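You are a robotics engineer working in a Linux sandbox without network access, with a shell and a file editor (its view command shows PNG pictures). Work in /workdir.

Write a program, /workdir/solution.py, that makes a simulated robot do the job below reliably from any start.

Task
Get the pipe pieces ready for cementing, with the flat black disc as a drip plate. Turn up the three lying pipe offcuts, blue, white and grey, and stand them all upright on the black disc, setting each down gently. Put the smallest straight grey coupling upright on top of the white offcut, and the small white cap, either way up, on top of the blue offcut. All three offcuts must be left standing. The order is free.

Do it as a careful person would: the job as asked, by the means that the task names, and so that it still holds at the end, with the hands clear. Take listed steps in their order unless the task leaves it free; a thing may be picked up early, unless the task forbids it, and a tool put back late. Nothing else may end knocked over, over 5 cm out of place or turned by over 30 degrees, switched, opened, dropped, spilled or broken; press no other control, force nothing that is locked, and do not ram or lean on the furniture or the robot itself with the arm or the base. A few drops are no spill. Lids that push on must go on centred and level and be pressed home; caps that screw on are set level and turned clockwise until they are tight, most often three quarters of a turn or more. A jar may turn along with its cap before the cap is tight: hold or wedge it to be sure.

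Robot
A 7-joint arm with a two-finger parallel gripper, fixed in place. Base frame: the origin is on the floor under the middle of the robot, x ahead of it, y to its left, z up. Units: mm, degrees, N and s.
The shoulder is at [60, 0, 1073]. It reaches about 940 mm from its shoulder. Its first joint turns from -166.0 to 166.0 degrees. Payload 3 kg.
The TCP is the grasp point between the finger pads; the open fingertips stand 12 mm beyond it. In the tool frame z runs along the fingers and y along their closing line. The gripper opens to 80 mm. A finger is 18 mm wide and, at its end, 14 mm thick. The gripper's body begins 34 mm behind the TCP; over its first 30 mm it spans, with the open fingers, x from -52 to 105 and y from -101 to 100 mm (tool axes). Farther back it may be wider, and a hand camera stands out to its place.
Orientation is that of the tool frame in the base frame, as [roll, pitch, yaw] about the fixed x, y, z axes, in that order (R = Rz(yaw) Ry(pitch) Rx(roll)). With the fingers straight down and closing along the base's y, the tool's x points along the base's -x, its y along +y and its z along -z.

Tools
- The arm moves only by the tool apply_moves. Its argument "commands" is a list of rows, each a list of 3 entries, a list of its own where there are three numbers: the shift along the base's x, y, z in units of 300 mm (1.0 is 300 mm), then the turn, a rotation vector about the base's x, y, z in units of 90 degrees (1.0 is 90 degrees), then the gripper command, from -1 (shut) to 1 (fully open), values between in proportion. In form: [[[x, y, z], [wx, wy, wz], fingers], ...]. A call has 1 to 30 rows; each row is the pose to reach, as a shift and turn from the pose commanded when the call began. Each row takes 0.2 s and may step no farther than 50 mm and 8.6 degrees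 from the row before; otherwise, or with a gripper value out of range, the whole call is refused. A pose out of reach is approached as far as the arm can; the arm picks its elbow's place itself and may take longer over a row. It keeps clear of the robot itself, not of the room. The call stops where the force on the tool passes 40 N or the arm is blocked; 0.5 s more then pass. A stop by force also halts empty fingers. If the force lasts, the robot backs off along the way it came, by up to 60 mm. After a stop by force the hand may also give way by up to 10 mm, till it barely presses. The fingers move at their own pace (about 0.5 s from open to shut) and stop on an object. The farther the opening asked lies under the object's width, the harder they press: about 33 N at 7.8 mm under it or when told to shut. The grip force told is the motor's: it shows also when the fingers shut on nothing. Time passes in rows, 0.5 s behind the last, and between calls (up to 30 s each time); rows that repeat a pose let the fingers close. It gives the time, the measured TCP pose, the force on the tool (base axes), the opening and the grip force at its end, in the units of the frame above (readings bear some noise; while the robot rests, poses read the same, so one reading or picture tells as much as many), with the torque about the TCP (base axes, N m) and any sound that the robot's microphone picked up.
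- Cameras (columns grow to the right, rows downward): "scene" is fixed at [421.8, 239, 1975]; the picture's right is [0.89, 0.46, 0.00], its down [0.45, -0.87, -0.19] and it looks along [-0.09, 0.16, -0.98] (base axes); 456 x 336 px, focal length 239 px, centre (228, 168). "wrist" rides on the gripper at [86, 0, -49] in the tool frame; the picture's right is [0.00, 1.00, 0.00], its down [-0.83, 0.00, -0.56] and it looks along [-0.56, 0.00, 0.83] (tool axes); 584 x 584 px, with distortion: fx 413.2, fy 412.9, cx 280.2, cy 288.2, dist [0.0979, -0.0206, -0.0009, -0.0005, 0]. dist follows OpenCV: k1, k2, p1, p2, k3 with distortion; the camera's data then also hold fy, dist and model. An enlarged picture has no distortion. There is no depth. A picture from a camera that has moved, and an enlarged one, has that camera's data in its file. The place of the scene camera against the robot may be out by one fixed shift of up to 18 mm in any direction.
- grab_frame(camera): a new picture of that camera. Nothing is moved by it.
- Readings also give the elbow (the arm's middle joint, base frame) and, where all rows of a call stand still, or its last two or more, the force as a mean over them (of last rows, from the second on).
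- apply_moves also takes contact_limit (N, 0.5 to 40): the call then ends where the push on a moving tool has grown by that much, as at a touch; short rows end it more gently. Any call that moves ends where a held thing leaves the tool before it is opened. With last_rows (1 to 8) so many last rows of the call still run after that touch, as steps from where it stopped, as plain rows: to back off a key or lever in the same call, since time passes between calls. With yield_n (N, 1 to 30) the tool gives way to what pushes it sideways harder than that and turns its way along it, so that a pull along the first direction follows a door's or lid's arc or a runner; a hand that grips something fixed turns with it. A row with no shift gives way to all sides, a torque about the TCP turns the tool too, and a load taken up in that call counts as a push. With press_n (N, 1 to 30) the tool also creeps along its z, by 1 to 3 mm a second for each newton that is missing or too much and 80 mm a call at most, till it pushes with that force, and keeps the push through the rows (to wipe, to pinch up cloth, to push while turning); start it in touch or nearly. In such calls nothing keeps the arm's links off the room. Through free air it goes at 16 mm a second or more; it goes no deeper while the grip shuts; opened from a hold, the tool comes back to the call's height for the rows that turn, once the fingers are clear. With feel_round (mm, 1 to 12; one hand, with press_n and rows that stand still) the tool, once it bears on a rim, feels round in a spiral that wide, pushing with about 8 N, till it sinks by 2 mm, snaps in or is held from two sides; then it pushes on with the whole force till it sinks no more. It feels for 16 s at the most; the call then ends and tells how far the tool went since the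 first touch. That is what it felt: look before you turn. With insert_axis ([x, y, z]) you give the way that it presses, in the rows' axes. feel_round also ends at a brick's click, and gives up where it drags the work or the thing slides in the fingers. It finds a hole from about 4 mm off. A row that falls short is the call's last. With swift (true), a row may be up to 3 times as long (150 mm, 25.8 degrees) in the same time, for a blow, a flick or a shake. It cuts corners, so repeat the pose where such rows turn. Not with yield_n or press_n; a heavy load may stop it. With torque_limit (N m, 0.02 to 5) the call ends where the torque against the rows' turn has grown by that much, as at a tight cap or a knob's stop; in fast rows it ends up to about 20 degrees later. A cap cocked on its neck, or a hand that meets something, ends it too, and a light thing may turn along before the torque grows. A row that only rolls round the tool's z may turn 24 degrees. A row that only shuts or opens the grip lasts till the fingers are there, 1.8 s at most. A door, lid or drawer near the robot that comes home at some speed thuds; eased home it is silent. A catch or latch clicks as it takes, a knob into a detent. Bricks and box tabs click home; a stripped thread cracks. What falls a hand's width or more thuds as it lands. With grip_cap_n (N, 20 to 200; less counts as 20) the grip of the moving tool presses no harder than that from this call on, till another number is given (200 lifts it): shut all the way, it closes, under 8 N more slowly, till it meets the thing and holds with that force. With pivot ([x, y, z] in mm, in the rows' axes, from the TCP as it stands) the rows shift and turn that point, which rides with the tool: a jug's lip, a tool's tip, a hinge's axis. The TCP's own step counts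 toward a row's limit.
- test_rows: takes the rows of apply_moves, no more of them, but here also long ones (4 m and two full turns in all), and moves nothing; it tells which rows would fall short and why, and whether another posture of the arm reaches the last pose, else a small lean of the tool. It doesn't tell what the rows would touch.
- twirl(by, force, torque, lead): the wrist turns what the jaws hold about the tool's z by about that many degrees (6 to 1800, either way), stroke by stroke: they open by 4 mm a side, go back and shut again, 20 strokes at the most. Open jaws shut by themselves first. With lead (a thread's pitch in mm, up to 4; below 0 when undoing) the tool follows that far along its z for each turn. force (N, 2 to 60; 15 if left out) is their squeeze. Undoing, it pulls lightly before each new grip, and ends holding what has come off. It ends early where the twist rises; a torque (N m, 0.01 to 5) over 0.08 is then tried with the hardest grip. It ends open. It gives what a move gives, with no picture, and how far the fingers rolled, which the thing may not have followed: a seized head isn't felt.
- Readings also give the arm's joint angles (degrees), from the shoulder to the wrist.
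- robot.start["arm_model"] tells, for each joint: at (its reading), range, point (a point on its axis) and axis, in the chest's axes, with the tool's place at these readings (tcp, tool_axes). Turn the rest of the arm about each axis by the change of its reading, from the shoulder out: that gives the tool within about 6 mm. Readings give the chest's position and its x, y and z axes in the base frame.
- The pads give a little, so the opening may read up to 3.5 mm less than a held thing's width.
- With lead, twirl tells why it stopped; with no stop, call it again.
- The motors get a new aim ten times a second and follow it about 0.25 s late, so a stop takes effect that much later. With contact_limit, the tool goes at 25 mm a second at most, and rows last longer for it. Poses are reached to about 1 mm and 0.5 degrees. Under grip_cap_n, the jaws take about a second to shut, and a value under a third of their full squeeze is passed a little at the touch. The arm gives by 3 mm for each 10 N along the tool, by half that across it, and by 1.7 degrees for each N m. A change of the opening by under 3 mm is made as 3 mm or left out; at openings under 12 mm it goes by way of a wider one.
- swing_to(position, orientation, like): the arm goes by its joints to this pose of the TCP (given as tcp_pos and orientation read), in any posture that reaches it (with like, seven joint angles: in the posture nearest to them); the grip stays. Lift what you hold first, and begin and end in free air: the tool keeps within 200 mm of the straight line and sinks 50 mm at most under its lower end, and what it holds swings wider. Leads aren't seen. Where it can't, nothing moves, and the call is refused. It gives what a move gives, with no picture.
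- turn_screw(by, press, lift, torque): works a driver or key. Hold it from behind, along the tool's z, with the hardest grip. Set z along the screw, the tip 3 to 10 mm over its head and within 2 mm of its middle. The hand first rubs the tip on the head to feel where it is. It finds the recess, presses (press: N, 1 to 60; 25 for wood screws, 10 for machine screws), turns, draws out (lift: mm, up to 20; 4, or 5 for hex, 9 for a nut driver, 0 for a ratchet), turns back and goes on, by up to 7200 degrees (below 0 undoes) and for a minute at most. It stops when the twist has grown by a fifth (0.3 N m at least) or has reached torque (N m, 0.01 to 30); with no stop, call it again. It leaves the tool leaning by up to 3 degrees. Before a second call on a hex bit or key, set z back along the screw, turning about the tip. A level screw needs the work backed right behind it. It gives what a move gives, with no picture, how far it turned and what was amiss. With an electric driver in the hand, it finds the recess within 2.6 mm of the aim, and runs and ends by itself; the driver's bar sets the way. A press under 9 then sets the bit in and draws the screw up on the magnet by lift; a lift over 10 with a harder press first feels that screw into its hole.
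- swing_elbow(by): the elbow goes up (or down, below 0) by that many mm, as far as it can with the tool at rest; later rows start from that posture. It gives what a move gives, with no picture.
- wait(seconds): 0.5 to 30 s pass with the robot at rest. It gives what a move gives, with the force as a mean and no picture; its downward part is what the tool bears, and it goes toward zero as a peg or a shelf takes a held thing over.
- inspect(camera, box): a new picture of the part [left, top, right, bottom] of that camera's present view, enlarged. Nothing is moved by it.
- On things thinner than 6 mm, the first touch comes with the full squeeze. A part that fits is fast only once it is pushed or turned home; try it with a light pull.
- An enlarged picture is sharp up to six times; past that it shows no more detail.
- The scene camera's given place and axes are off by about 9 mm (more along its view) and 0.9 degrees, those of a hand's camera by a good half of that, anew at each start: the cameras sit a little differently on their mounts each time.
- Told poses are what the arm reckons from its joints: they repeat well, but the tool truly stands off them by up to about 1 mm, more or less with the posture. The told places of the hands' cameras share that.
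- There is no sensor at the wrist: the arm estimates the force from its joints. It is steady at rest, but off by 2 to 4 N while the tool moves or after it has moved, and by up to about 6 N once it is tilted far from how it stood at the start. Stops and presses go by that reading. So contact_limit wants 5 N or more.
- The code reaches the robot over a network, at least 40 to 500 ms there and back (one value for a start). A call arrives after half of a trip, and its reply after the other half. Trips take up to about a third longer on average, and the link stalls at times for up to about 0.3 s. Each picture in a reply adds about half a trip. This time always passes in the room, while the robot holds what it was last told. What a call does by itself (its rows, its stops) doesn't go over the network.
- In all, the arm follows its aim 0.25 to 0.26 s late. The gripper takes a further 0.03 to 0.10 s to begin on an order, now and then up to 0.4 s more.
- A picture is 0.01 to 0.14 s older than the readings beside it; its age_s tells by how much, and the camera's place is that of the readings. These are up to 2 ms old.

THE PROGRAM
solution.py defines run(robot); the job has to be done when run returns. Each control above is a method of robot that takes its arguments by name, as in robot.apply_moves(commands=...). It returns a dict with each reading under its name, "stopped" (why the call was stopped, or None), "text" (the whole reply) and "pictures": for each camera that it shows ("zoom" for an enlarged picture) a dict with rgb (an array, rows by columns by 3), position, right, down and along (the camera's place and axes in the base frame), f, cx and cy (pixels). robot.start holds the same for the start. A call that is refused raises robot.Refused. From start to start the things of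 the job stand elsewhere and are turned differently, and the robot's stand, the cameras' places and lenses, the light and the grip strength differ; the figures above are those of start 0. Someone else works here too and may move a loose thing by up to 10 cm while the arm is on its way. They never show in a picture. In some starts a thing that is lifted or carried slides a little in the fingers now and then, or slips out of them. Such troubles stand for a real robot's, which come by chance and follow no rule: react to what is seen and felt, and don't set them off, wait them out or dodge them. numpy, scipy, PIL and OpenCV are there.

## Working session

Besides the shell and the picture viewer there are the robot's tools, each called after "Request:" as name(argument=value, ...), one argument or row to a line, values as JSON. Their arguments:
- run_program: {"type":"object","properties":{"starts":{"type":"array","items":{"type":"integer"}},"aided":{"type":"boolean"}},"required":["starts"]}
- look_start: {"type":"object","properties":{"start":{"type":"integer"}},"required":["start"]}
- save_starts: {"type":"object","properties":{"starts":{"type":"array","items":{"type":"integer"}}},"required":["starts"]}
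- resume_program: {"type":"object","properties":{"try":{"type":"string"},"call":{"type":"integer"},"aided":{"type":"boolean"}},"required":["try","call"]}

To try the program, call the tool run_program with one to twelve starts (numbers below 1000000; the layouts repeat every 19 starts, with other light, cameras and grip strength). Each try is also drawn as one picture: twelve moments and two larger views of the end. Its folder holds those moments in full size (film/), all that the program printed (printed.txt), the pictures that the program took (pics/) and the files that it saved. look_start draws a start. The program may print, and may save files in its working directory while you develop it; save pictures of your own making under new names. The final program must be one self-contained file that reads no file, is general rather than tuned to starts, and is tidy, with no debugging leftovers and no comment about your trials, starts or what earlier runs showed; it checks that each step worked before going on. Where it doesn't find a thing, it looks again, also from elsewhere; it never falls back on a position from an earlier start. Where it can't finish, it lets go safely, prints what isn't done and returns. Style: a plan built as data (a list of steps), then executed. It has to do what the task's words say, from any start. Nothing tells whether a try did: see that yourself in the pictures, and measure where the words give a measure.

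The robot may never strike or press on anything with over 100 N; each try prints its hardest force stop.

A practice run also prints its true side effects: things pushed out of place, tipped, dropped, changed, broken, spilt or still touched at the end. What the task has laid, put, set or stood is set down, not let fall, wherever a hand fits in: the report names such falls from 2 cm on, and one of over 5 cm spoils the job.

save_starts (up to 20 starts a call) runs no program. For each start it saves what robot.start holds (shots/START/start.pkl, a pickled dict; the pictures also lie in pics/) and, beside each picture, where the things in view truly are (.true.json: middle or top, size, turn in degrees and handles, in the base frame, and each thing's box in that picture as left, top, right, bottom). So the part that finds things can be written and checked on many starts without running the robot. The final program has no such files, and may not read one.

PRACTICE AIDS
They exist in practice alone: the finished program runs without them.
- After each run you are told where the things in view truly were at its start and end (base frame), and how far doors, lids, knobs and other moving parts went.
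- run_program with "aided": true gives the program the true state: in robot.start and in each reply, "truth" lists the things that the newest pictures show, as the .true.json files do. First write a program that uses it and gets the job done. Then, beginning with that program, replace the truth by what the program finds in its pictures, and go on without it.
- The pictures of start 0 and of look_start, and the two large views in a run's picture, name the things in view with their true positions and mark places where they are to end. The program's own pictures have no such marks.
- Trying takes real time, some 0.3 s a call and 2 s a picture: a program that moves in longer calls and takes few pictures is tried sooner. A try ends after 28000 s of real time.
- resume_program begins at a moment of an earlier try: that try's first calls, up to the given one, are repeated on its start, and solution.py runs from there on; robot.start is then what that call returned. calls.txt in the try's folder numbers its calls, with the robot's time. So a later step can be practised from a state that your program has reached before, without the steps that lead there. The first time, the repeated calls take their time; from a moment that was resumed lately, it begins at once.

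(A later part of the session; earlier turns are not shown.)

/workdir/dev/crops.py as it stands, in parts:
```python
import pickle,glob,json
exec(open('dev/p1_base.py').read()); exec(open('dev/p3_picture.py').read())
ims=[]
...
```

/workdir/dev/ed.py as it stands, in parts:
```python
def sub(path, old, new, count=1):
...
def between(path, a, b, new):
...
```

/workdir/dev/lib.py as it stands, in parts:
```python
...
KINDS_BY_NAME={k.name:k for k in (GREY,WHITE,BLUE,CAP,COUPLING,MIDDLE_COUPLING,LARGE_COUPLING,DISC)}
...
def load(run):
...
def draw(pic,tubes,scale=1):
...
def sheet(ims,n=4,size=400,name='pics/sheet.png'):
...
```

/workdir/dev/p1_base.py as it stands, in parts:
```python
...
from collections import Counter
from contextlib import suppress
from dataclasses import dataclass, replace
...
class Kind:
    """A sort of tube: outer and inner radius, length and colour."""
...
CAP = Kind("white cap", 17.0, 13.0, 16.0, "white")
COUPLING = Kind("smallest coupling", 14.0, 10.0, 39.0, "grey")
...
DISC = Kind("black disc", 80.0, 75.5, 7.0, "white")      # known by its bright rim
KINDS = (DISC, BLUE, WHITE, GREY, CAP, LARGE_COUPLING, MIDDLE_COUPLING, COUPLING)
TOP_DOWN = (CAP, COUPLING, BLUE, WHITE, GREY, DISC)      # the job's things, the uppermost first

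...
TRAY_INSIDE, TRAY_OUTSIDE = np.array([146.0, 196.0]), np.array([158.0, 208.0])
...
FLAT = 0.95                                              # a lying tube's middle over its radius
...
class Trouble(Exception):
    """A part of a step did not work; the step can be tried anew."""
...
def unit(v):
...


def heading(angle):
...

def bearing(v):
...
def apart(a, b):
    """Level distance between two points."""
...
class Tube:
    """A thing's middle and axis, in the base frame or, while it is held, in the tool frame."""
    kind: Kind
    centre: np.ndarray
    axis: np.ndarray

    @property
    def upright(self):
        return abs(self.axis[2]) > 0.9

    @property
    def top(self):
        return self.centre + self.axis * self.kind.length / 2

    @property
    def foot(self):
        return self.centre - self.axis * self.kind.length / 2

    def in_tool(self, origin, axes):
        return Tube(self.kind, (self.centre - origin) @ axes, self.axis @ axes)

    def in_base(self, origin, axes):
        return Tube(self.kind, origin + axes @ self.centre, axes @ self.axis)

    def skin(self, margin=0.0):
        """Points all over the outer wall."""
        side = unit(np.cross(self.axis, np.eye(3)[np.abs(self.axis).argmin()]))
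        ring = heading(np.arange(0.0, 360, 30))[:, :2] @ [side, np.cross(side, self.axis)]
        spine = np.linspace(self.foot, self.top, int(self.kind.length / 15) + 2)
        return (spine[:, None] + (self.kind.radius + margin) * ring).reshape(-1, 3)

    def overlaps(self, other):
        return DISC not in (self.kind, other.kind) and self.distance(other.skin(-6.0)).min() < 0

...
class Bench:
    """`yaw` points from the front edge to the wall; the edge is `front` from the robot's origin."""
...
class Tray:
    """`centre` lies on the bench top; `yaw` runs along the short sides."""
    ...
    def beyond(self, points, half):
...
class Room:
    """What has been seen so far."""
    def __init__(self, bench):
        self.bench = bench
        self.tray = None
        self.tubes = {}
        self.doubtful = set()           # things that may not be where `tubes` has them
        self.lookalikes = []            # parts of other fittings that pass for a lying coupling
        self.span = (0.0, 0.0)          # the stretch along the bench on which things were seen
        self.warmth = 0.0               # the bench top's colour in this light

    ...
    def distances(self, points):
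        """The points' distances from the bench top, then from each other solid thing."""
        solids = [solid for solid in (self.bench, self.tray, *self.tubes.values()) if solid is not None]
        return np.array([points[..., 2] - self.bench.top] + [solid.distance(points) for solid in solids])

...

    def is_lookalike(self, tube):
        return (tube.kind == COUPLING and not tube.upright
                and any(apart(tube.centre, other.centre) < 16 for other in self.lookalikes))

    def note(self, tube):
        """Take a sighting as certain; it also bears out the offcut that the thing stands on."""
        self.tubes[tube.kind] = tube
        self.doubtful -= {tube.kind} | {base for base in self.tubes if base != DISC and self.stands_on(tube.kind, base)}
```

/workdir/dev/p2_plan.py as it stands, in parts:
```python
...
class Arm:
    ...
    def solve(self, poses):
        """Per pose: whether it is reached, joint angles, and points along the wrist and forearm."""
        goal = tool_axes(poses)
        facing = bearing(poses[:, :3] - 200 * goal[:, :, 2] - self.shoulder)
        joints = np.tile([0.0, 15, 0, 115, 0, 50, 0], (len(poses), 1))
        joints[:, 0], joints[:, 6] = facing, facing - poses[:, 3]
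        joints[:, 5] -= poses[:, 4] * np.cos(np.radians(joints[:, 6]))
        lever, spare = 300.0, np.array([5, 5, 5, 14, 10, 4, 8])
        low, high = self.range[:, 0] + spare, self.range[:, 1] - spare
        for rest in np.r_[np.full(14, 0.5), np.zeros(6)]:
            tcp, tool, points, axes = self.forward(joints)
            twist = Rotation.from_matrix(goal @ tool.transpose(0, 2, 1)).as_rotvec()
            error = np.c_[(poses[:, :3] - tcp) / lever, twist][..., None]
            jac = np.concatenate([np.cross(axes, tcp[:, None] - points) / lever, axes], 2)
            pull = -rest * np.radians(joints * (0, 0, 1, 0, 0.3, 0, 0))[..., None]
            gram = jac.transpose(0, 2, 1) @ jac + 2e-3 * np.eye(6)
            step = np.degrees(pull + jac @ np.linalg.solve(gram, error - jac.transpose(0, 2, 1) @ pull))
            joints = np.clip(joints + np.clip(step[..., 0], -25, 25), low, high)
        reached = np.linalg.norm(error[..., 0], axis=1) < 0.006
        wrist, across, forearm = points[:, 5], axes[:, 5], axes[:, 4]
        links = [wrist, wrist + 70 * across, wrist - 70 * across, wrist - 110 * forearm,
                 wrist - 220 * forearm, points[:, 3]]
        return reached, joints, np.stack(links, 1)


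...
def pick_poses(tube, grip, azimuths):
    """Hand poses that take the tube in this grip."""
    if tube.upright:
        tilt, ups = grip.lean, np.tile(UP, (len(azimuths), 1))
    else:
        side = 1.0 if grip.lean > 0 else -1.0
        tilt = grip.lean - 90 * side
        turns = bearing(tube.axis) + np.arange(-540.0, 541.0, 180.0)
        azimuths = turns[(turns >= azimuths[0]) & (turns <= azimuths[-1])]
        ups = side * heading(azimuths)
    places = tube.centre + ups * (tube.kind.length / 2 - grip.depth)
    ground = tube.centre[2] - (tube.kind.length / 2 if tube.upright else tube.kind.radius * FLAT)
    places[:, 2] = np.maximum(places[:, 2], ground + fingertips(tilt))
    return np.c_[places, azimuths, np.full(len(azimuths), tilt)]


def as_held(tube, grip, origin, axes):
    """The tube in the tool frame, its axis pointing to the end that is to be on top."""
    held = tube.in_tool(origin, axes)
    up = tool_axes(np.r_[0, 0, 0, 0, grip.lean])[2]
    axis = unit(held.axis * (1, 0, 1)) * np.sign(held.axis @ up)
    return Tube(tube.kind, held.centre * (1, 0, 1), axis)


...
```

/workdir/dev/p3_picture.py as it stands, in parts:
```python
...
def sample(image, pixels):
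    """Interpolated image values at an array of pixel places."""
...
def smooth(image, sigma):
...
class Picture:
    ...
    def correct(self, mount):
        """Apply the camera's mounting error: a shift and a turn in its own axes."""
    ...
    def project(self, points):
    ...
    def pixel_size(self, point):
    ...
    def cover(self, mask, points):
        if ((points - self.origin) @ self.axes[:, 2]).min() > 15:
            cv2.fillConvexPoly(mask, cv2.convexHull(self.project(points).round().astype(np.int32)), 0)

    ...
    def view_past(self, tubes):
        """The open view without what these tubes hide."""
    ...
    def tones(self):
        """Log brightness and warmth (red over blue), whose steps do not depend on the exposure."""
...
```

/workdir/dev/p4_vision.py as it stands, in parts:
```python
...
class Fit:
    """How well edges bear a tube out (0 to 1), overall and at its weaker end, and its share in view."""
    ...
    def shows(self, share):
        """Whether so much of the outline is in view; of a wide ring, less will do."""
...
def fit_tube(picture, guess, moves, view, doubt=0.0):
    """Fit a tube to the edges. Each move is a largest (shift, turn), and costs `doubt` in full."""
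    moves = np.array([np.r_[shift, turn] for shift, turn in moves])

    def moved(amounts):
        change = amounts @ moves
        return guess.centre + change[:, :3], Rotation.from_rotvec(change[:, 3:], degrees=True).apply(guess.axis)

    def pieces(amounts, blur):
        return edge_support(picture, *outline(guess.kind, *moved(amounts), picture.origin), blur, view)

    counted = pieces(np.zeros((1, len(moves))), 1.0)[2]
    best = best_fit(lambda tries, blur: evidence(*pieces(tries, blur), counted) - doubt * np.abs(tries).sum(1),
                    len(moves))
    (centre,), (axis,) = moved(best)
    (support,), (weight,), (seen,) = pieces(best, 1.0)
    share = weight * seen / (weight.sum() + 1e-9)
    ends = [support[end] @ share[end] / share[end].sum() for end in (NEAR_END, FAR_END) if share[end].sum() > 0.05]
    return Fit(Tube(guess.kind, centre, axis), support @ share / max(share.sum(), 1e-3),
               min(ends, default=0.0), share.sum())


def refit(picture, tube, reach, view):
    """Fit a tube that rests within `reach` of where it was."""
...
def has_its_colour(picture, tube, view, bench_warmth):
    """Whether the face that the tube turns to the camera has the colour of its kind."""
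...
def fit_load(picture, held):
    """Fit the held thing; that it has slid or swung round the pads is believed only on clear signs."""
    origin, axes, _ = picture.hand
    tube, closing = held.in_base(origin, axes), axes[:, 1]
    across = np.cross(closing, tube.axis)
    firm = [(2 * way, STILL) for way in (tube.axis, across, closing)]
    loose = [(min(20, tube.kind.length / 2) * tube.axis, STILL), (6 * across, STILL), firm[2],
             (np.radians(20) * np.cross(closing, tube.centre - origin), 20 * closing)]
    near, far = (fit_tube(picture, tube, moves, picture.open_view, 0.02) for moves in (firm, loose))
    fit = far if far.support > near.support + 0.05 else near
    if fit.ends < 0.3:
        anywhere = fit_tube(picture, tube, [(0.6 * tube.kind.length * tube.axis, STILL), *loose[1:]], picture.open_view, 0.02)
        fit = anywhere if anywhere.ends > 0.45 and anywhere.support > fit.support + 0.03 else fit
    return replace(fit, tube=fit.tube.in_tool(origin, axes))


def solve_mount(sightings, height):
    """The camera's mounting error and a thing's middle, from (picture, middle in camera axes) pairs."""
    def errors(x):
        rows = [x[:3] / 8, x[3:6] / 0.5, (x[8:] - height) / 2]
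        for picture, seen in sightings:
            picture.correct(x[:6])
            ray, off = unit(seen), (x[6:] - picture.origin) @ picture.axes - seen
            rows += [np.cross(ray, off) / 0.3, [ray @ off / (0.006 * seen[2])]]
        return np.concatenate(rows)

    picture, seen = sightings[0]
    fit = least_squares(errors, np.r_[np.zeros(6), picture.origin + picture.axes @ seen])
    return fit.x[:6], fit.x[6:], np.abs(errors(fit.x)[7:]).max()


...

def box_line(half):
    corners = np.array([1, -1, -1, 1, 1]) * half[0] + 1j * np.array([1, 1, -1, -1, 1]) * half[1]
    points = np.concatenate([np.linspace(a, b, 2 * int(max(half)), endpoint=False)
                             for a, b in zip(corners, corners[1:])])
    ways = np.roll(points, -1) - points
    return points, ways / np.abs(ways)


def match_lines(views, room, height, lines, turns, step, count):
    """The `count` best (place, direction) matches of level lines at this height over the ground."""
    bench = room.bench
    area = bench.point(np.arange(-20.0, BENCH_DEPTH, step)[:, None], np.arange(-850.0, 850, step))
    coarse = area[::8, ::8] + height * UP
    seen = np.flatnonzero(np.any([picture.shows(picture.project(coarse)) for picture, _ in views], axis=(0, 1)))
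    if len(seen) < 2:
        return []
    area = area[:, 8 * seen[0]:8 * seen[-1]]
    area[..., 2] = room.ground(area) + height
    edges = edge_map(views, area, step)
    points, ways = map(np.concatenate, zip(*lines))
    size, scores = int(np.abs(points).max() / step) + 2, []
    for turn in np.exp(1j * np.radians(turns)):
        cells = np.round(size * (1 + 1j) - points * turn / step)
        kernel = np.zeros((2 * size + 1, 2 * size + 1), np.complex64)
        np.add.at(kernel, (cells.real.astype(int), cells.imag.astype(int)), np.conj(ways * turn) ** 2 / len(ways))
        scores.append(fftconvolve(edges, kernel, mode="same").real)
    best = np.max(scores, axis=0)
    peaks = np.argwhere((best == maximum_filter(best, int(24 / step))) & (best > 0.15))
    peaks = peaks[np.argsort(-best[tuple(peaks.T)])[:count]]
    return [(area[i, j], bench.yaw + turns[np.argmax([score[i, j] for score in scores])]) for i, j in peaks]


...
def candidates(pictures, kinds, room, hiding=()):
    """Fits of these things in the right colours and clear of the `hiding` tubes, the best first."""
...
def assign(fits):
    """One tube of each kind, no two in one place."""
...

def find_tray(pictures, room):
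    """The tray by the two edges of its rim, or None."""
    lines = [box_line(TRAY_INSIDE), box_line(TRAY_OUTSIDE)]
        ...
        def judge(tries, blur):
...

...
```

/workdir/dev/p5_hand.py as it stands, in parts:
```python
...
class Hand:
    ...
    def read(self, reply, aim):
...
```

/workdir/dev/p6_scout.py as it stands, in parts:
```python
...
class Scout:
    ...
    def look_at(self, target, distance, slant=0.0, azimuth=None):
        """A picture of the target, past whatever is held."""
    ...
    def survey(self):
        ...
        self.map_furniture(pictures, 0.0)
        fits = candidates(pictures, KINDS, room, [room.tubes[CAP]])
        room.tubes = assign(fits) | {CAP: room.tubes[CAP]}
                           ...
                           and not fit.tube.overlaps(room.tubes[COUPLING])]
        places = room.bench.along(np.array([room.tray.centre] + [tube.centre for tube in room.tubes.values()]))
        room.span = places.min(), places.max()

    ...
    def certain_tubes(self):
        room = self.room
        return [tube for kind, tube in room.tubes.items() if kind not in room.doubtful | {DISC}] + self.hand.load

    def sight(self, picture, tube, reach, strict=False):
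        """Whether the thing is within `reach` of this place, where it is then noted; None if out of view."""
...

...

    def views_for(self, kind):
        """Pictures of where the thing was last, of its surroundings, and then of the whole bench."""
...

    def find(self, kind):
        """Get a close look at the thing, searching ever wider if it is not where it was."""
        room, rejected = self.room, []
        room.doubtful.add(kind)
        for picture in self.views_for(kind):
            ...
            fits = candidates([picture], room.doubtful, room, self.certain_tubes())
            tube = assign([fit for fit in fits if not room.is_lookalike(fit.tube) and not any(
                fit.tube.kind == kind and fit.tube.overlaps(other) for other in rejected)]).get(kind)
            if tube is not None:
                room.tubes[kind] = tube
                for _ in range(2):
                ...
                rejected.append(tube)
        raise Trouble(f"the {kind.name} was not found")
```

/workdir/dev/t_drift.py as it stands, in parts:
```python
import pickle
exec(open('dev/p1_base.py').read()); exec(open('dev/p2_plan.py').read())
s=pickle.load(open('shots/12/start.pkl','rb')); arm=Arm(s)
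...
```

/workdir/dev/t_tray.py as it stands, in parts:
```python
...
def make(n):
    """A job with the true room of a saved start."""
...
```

View /workdir/pics/sheet.png

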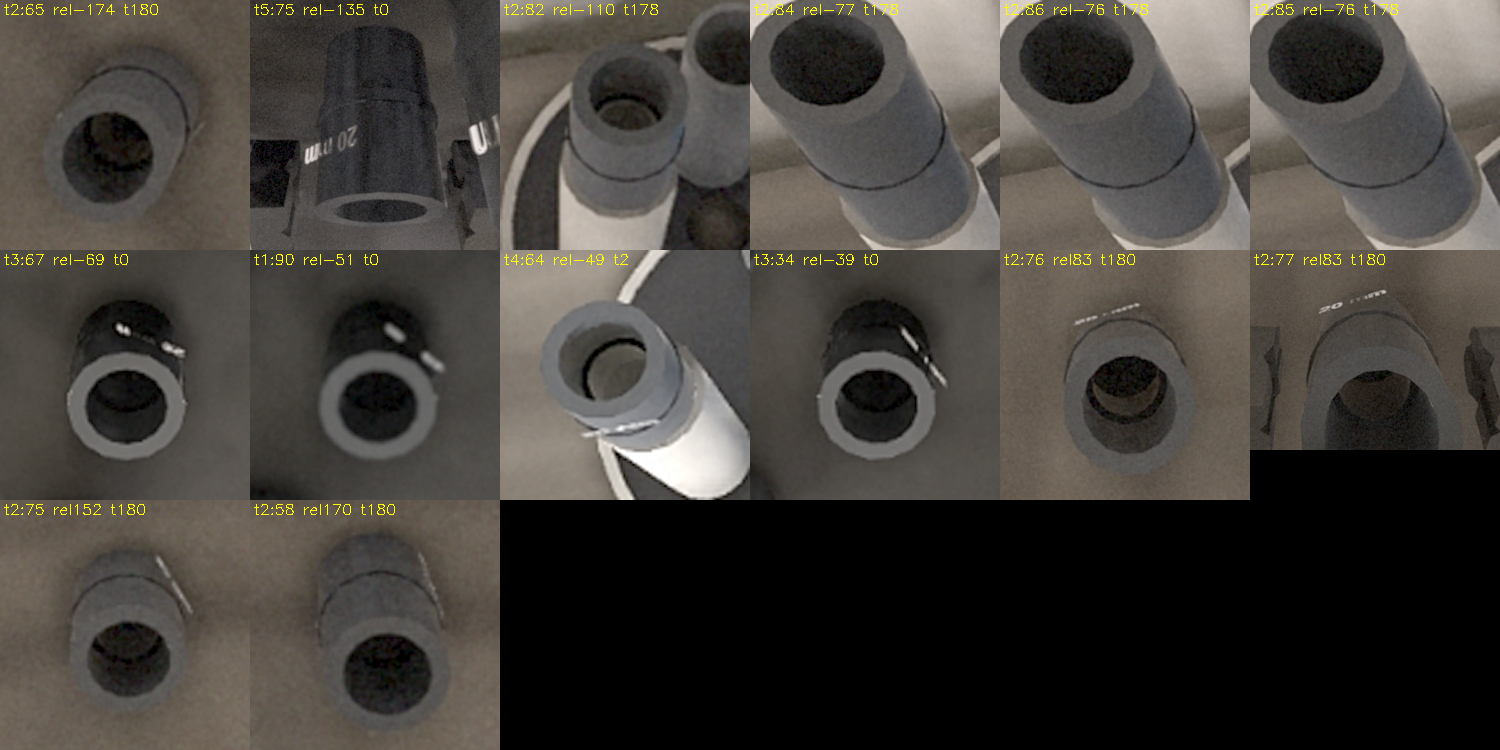

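```bash
cd /workdir
python - <<'E'
exec(open('/workdir/dev/ed.py').read())
# ---------------- base
sub('p1_base.py','''TOP_DOWN = (''','''ELBOW_ARMS = (Kind("large elbow", 20.0, 16.0, 68.0, "grey"), Kind("middle elbow", 16.5, 12.5, 56.0, "grey"),
              Kind("small elbow", 14.0, 10.0, 48.0, "grey"))
PRINT_HEIGHT = 10.0                                      # of the coupling's size mark, over its middle
TOP_DOWN = (''')
sub('p1_base.py','''    """A thing's middle and axis, in the base frame or, while it is held, in the tool frame."""
    kind: Kind
    centre: np.ndarray
    axis: np.ndarray
''','''    """A thing's middle and axis, in the base frame or, while it is held, in the tool frame.

    `way` is 1 if the axis points to the end that belongs on top, -1 if it points away from it, and
    0 if that is not known or makes no odds.
    """
    kind: Kind
    centre: np.ndarray
    axis: np.ndarray
    way: int = 0
''')
sub('p1_base.py','''return Tube(self.kind, (self.centre - origin) @ axes, self.axis @ axes)''','''return replace(self, centre=(self.centre - origin) @ axes, axis=self.axis @ axes)''')
sub('p1_base.py','''return Tube(self.kind, origin + axes @ self.centre, axes @ self.axis)''','''return replace(self, centre=origin + axes @ self.centre, axis=axes @ self.axis)''')
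between('p1_base.py','    def skin(','    def overlaps','''    def normals(self, step):
        """Directions across the axis, `step` degrees apart."""
        side = unit(np.cross(self.axis, np.eye(3)[np.abs(self.axis).argmin()]))
        return heading(np.arange(0.0, 360, step))[:, :2] @ [side, np.cross(side, self.axis)]

    def skin(self, margin=0.0):
        """Points all over the outer wall."""
        spine = np.linspace(self.foot, self.top, int(self.kind.length / 15) + 2)
        return (spine[:, None] + (self.kind.radius + margin) * self.normals(30)).reshape(-1, 3)

''')
sub('p1_base.py','''        self.lookalikes = []            # parts of other fittings that pass for a lying coupling
''','''        self.elbows = []                # as two tubes each
''')
sub('p1_base.py','''(self.bench, self.tray, *self.tubes.values())''','''(self.bench, self.tray, *self.tubes.values(), *self.elbows)''')
between('p1_base.py','    def is_lookalike','    def note(','''    @contextmanager
    def without(self, *kinds):
        """The room as it will be once these things are lifted."""
        kept = self.tubes
        self.tubes = {kind: tube for kind, tube in kept.items() if kind not in kinds}
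        try:
            yield
        finally:
            self.tubes = kept

''')
sub('p1_base.py','from contextlib import suppress','from contextlib import contextmanager, suppress')

# ---------------- planner
sub('p2_plan.py','np.array([5, 5, 5, 14, 10, 4, 8])','np.array([5, 5, 5, 21, 10, 4, 8])')
sub('p2_plan.py','''        low, high = self.range[:, 0] + spare, self.range[:, 1] - spare
''','''        low, high = self.range[:, 0] + spare, self.range[:, 1] - np.minimum(spare, 14)
''')
sub('p2_plan.py','''        azimuths = turns[(turns >= azimuths[0]) & (turns <= azimuths[-1])]
''','''        azimuths = turns[(turns >= azimuths[0]) & (turns <= azimuths[-1])]
        if abs(grip.lean) < 60:                             # to be stood up, so the right way up
            azimuths = azimuths[side * tube.way * (heading(azimuths) @ tube.axis) >= 0]
''')
sub('p2_plan.py','''    axis = unit(held.axis * (1, 0, 1)) * np.sign(held.axis @ up)
    return Tube(tube.kind, held.centre * (1, 0, 1), axis)
''','''    flip = 1 if held.axis @ up > 0 else -1
    return Tube(tube.kind, held.centre * (1, 0, 1), flip * unit(held.axis * (1, 0, 1)), flip * tube.way)
''')
sub('p2_plan.py','if abs(grip.lean) < 60: ','if abs(grip.lean) <= 60:')

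# ---------------- pictures and vision
sub('p3_picture.py','''        if ((points - self.origin) @ self.axes[:, 2]).min() > 15:
''','''        points = points[(points - self.origin) @ self.axes[:, 2] > 5]
        if len(points) > 2:
''')
sub('p4_vision.py','''Fit(Tube(guess.kind, centre, axis),''','''Fit(replace(guess, centre=centre, axis=axis),''')
sub('p4_vision.py','anywhere.support > fit.support + 0.03','anywhere.support > fit.support + 0.08')
between('p4_vision.py','def box_line(','def match_lines','''def polygon_line(corners):
    points = np.concatenate([np.linspace(a, b, int(abs(b - a)), endpoint=False)
                             for a, b in zip(corners, np.roll(corners, -1))])
    ways = np.roll(points, -1) - points
    return points, ways / np.abs(ways)


def box_line(half):
    return polygon_line(np.array([1, -1, -1, 1]) * half[0] + 1j * np.array([1, 1, -1, -1]) * half[1])


''')
sub('p4_vision.py','''def find_tray(''','''def find_elbows(pictures, room):
    """The arms of the elbows that lie in the tray."""
    arms = []
    for kind in ELBOW_ARMS:
        side, far = kind.radius, kind.length - kind.radius
        shape = polygon_line(np.array([far - side * 1j, far + side * 1j, side + side * 1j, side + far * 1j,
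                                       -side + far * 1j, -side, -0.7 * (side + side * 1j), -side * 1j]))
        views = [(picture, picture.view_past(arms + list(room.tubes.values()))) for picture in pictures
                 if picture.shows(picture.project(room.tray.centre[None]))[0]]
        matches = match_lines(views, room, FLAT * side, [shape], np.arange(0.0, 360, 6), 2.5, 6) if views else []
        for bend, turn in [match for match in matches if room.tray.beyond(match[0], TRAY_INSIDE) < -side][:1]:
            arms += [Tube(kind, bend + (far - side) / 2 * way, way) for way in heading(turn + np.array([0.0, 90.0]))]
    return arms


def find_tray(''')
sub('p4_vision.py','''def solve_mount(''','''def print_marks(picture, tube, view):
    """How much fine, bright print shows on the half of a coupling that its axis points to, and on the other."""
    size = 2 * int(1.0 / picture.pixel_size(tube.centre)) + 3
    marks = cv2.morphologyEx(smooth(picture.tones[..., 0], 0.8), cv2.MORPH_TOPHAT, np.ones((size, size), np.uint8))
    normals = tube.normals(8)
    middles = tube.centre + (tube.kind.radius + 0.3) * normals + PRINT_HEIGHT * np.outer((1, -1), tube.axis)[:, None]
    patch = (np.linspace(-9, 9, 25)[:, None, None] * np.cross(normals, tube.axis)[:, None, None]
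             + np.linspace(-1.5, 1.5, 5)[:, None] * tube.axis)
    pixels = picture.project(middles[:, :, None, None] + patch)
    amounts = (np.clip(sample(marks, pixels) / 0.2 - 0.3, 0, 1) * sample(view, pixels)).mean((2, 3))
    return (amounts * ((unit(picture.origin - middles) * normals).sum(-1) > 0.3)).max(1)


def solve_mount(''')

# ---------------- scout
between('p6_scout.py','        fits = candidates(pictures, KINDS','        places = room.bench.along','''        room.tubes = assign(candidates(pictures, KINDS, room, [room.tubes[CAP]])) | {CAP: room.tubes[CAP]}
        if COUPLING in room.tubes and room.tubes[COUPLING].upright:
            room.tubes[COUPLING] = replace(room.tubes[COUPLING], way=1)
        room.elbows = find_elbows(pictures, room)
''')
sub('p6_scout.py','''        return [tube for kind, tube in room.tubes.items() if kind not in room.doubtful | {DISC}] + self.hand.load''','''        tubes = [tube for kind, tube in room.tubes.items() if kind not in room.doubtful | {DISC}]
        return tubes + room.elbows + self.hand.load''')
between('p6_scout.py','    def sight(','    def views_for','''    def view_of(self, picture, tube):
        """The part of the picture in which nothing known stands before this thing."""
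        def distance(other):
            return np.linalg.norm(other.centre - picture.origin)

        return picture.view_past([other for other in self.certain_tubes() if other.kind != tube.kind
                                  and (tube.kind == DISC or distance(other) < distance(tube))])

    def sight(self, picture, tube, reach, strict=False):
        """Whether the thing is within `reach` of this place, where it is then noted; None if out of view."""
        view = self.view_of(picture, tube)
        fit = refit(picture, tube, reach, view)
        if not fit.shows(0.35):
            return None
        if ((fit.clear if strict else fit.good) and has_its_colour(picture, fit.tube, view, self.room.warmth)
                and not any(fit.tube.overlaps(arm) for arm in self.room.elbows)):
            self.room.note(fit.tube)
            return True
        return False

''')
between('p6_scout.py','            tube = assign([fit for fit','''                room.tubes[kind] = tube''','''            tube = assign([fit for fit in fits if fit.tube.kind != kind
                           or not any(fit.tube.overlaps(other) for other in rejected)]).get(kind)
            if tube is not None:
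                if last is not None and last.upright and tube.upright and abs(last.centre[2] - tube.centre[2]) < 8:
                    tube = replace(tube, way=last.way)      # shifted, not fallen
''')
sub('p6_scout.py','''        room, rejected = self.room, []
''','''        room, last, rejected = self.room, self.room.tubes.get(kind), []
''')
sub('p6_scout.py','''        raise Trouble(f"the {kind.name} was not found")
''','''        raise Trouble(f"the {kind.name} was not found")

    def read_way_up(self, kind):
        """Tell a fallen coupling's ends apart by its print, if that shows from some side."""
        room, marks = self.room, np.zeros(2)
        ahead = bearing(room.tubes[kind].centre - self.planner.arm.shoulder)
        for turn in (45.0, -70.0, 160.0, -10.0, 105.0):
            with suppress(Unreachable):
                picture = self.look_at(room.tubes[kind].centre, 150.0, 44.0, ahead + turn)
                if self.sight(picture, room.tubes[kind], 4):
                    tube = room.tubes[kind]
                    marks = np.maximum(marks, print_marks(picture, tube, self.view_of(picture, tube)))
            if abs(marks[0] - marks[1]) > 0.2:
                break
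        if abs(marks[0] - marks[1]) > 0.08:
            room.tubes[kind] = replace(room.tubes[kind], way=int(np.sign(marks[0] - marks[1])))
''')
E
cat > dev/t_elbow.py <<'E'
exec(open('dev/lib.py').read())
ims=[]
for run in sys.argv[1:]:
    L=load(run); m=L[-1]['mount']; P=[l['pic'] for l in L[:4]]
    for p in P: p.correct(m)
    r=L[10]['room']; room=Room(Bench(**r['bench'])); room.tray=Tray(**r['tray']); room.tubes={KINDS_BY_NAME[n]:Tube(KINDS_BY_NAME[n],c,a) for n,c,a in r['tubes']}
    t0=time.time(); A=find_elbows(P,room); print(run,round(time.time()-t0,1),[((a.centre-room.tray.centre)@heading(room.bench.yaw+np.array([0.,90])).T).round().tolist() for a in A])
    ims.append(draw(P[3],A))
sheet(ims,4,400)
E
python dev/t_elbow.py runs/011_start? runs/012_start*
```

```text
runs/011_start1 0.7 [[68.0, -64.0], [83.0, -76.0], [73.0, 26.0], [83.0, 14.0], [57.0, 134.0], [68.0, 125.0]]
runs/011_start3 0.7 [[64.0, -67.0], [79.0, -79.0], [71.0, 26.0], [82.0, 13.0], [55.0, 131.0], [66.0, 122.0]]
runs/012_start0 0.6 [[64.0, -61.0], [80.0, -72.0], [69.0, 28.0], [79.0, 15.0], [50.0, 135.0], [62.0, 127.0]]
runs/012_start12 0.5 [[68.0, -65.0], [85.0, -76.0], [73.0, 26.0], [83.0, 14.0], [59.0, 130.0], [69.0, 120.0]]
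runs/012_start2 0.5 [[69.0, -64.0], [85.0, -76.0], [74.0, 26.0], [85.0, 14.0], [58.0, 133.0], [68.0, 123.0]]
runs/012_start3 0.5 [[62.0, -61.0], [79.0, -72.0], [69.0, 28.0], [80.0, 16.0], [53.0, 134.0], [64.0, 125.0]]
runs/012_start4 0.6 [[63.0, -60.0], [80.0, -71.0], [68.0, 31.0], [79.0, 19.0], [52.0, 132.0], [63.0, 123.0]]
runs/012_start5 0.6 [[63.0, -60.0], [79.0, -71.0], [68.0, 29.0], [78.0, 16.0], [52.0, 135.0], [64.0, 128.0]]
```

View /workdir/pics/sheet.png

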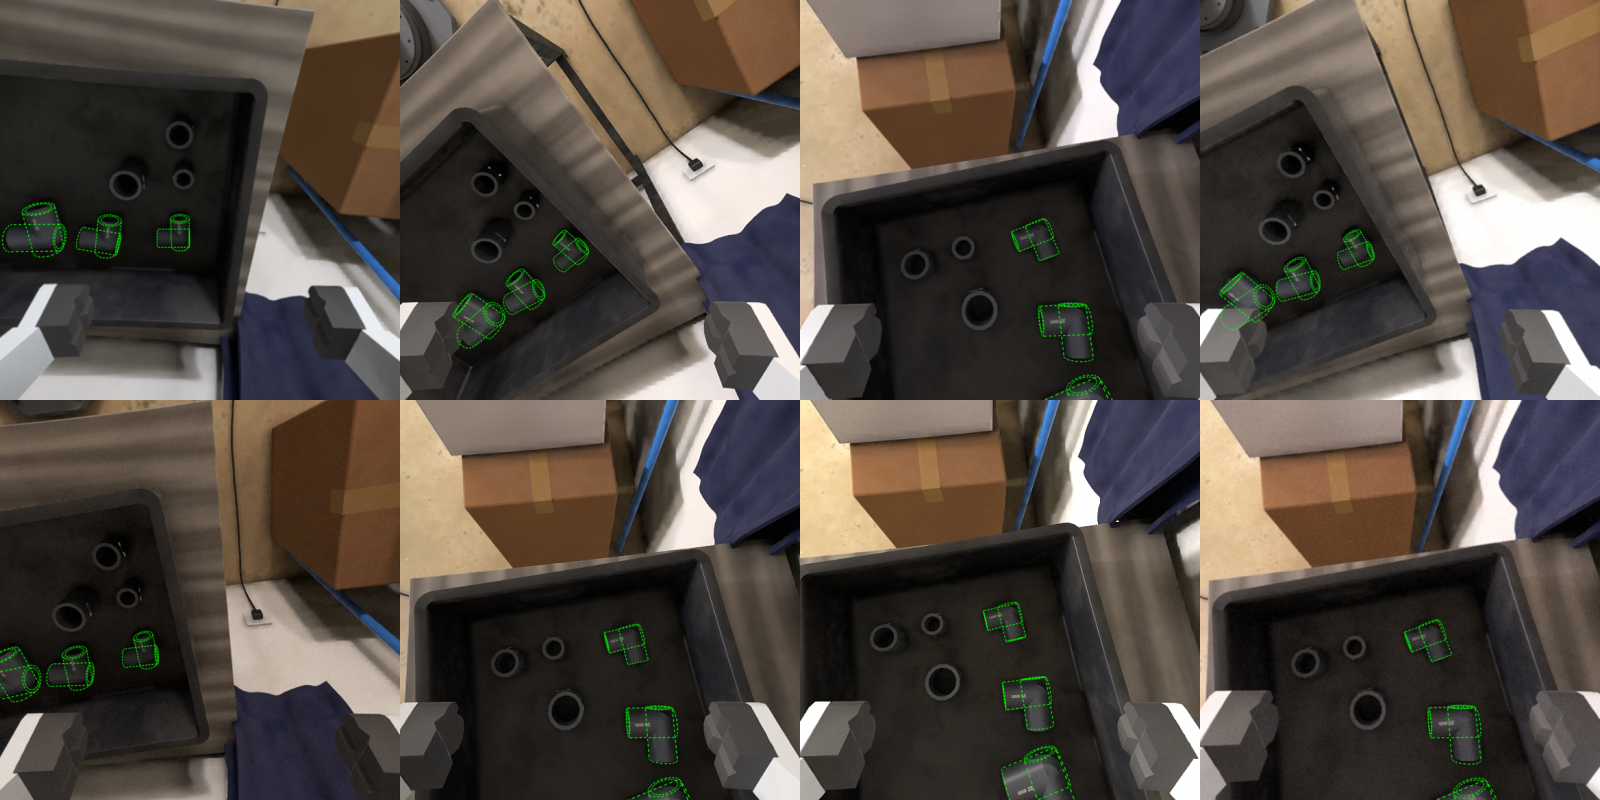

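```bash
cd /workdir; wc -l dev/*.py; cat dev/mk.sh; cat dev/ed.py
```

```text
    65 dev/aided.py
    20 dev/crops.py
     9 dev/ed.py
    39 dev/lib.py
    56 dev/m1.py
   279 dev/p1_base.py
   287 dev/p2_plan.py
   102 dev/p3_picture.py
   292 dev/p4_vision.py
   110 dev/p5_hand.py
   166 dev/p6_scout.py
   278 dev/p7_job.py
    13 dev/see.py
     7 dev/sheet.py
    78 dev/spy.py
     8 dev/t_bench.py
    17 dev/t_cal.py
    24 dev/t_col.py
    24 dev/t_dim.py
    23 dev/t_drift.py
     9 dev/t_elbow.py
    14 dev/t_false.py
     7 dev/t_ik.py
    16 dev/t_label.py
    15 dev/t_load.py
     8 dev/t_load2.py
     6 dev/t_ov.py
    18 dev/t_search.py
    15 dev/t_survey.py
    34 dev/t_tray.py
  2039 total
#!/bin/bash
cd /workdir; cat dev/p[1-7]_*.py "$@" > solution.py; python -c "import ast;ast.parse(open('solution.py').read())"
def sub(path, old, new, count=1):
    path='/workdir/dev/'+path
    s=open(path).read()
    assert s.count(old)>=1, (path, old)
    open(path,'w').write(s.replace(old,new,count))
def between(path, a, b, new):
    path='/workdir/dev/'+path
    s=open(path).read(); i=s.index(a); j=s.index(b,i) if b else len(s)
    open(path,'w').write(s[:i]+new+s[j:])
```

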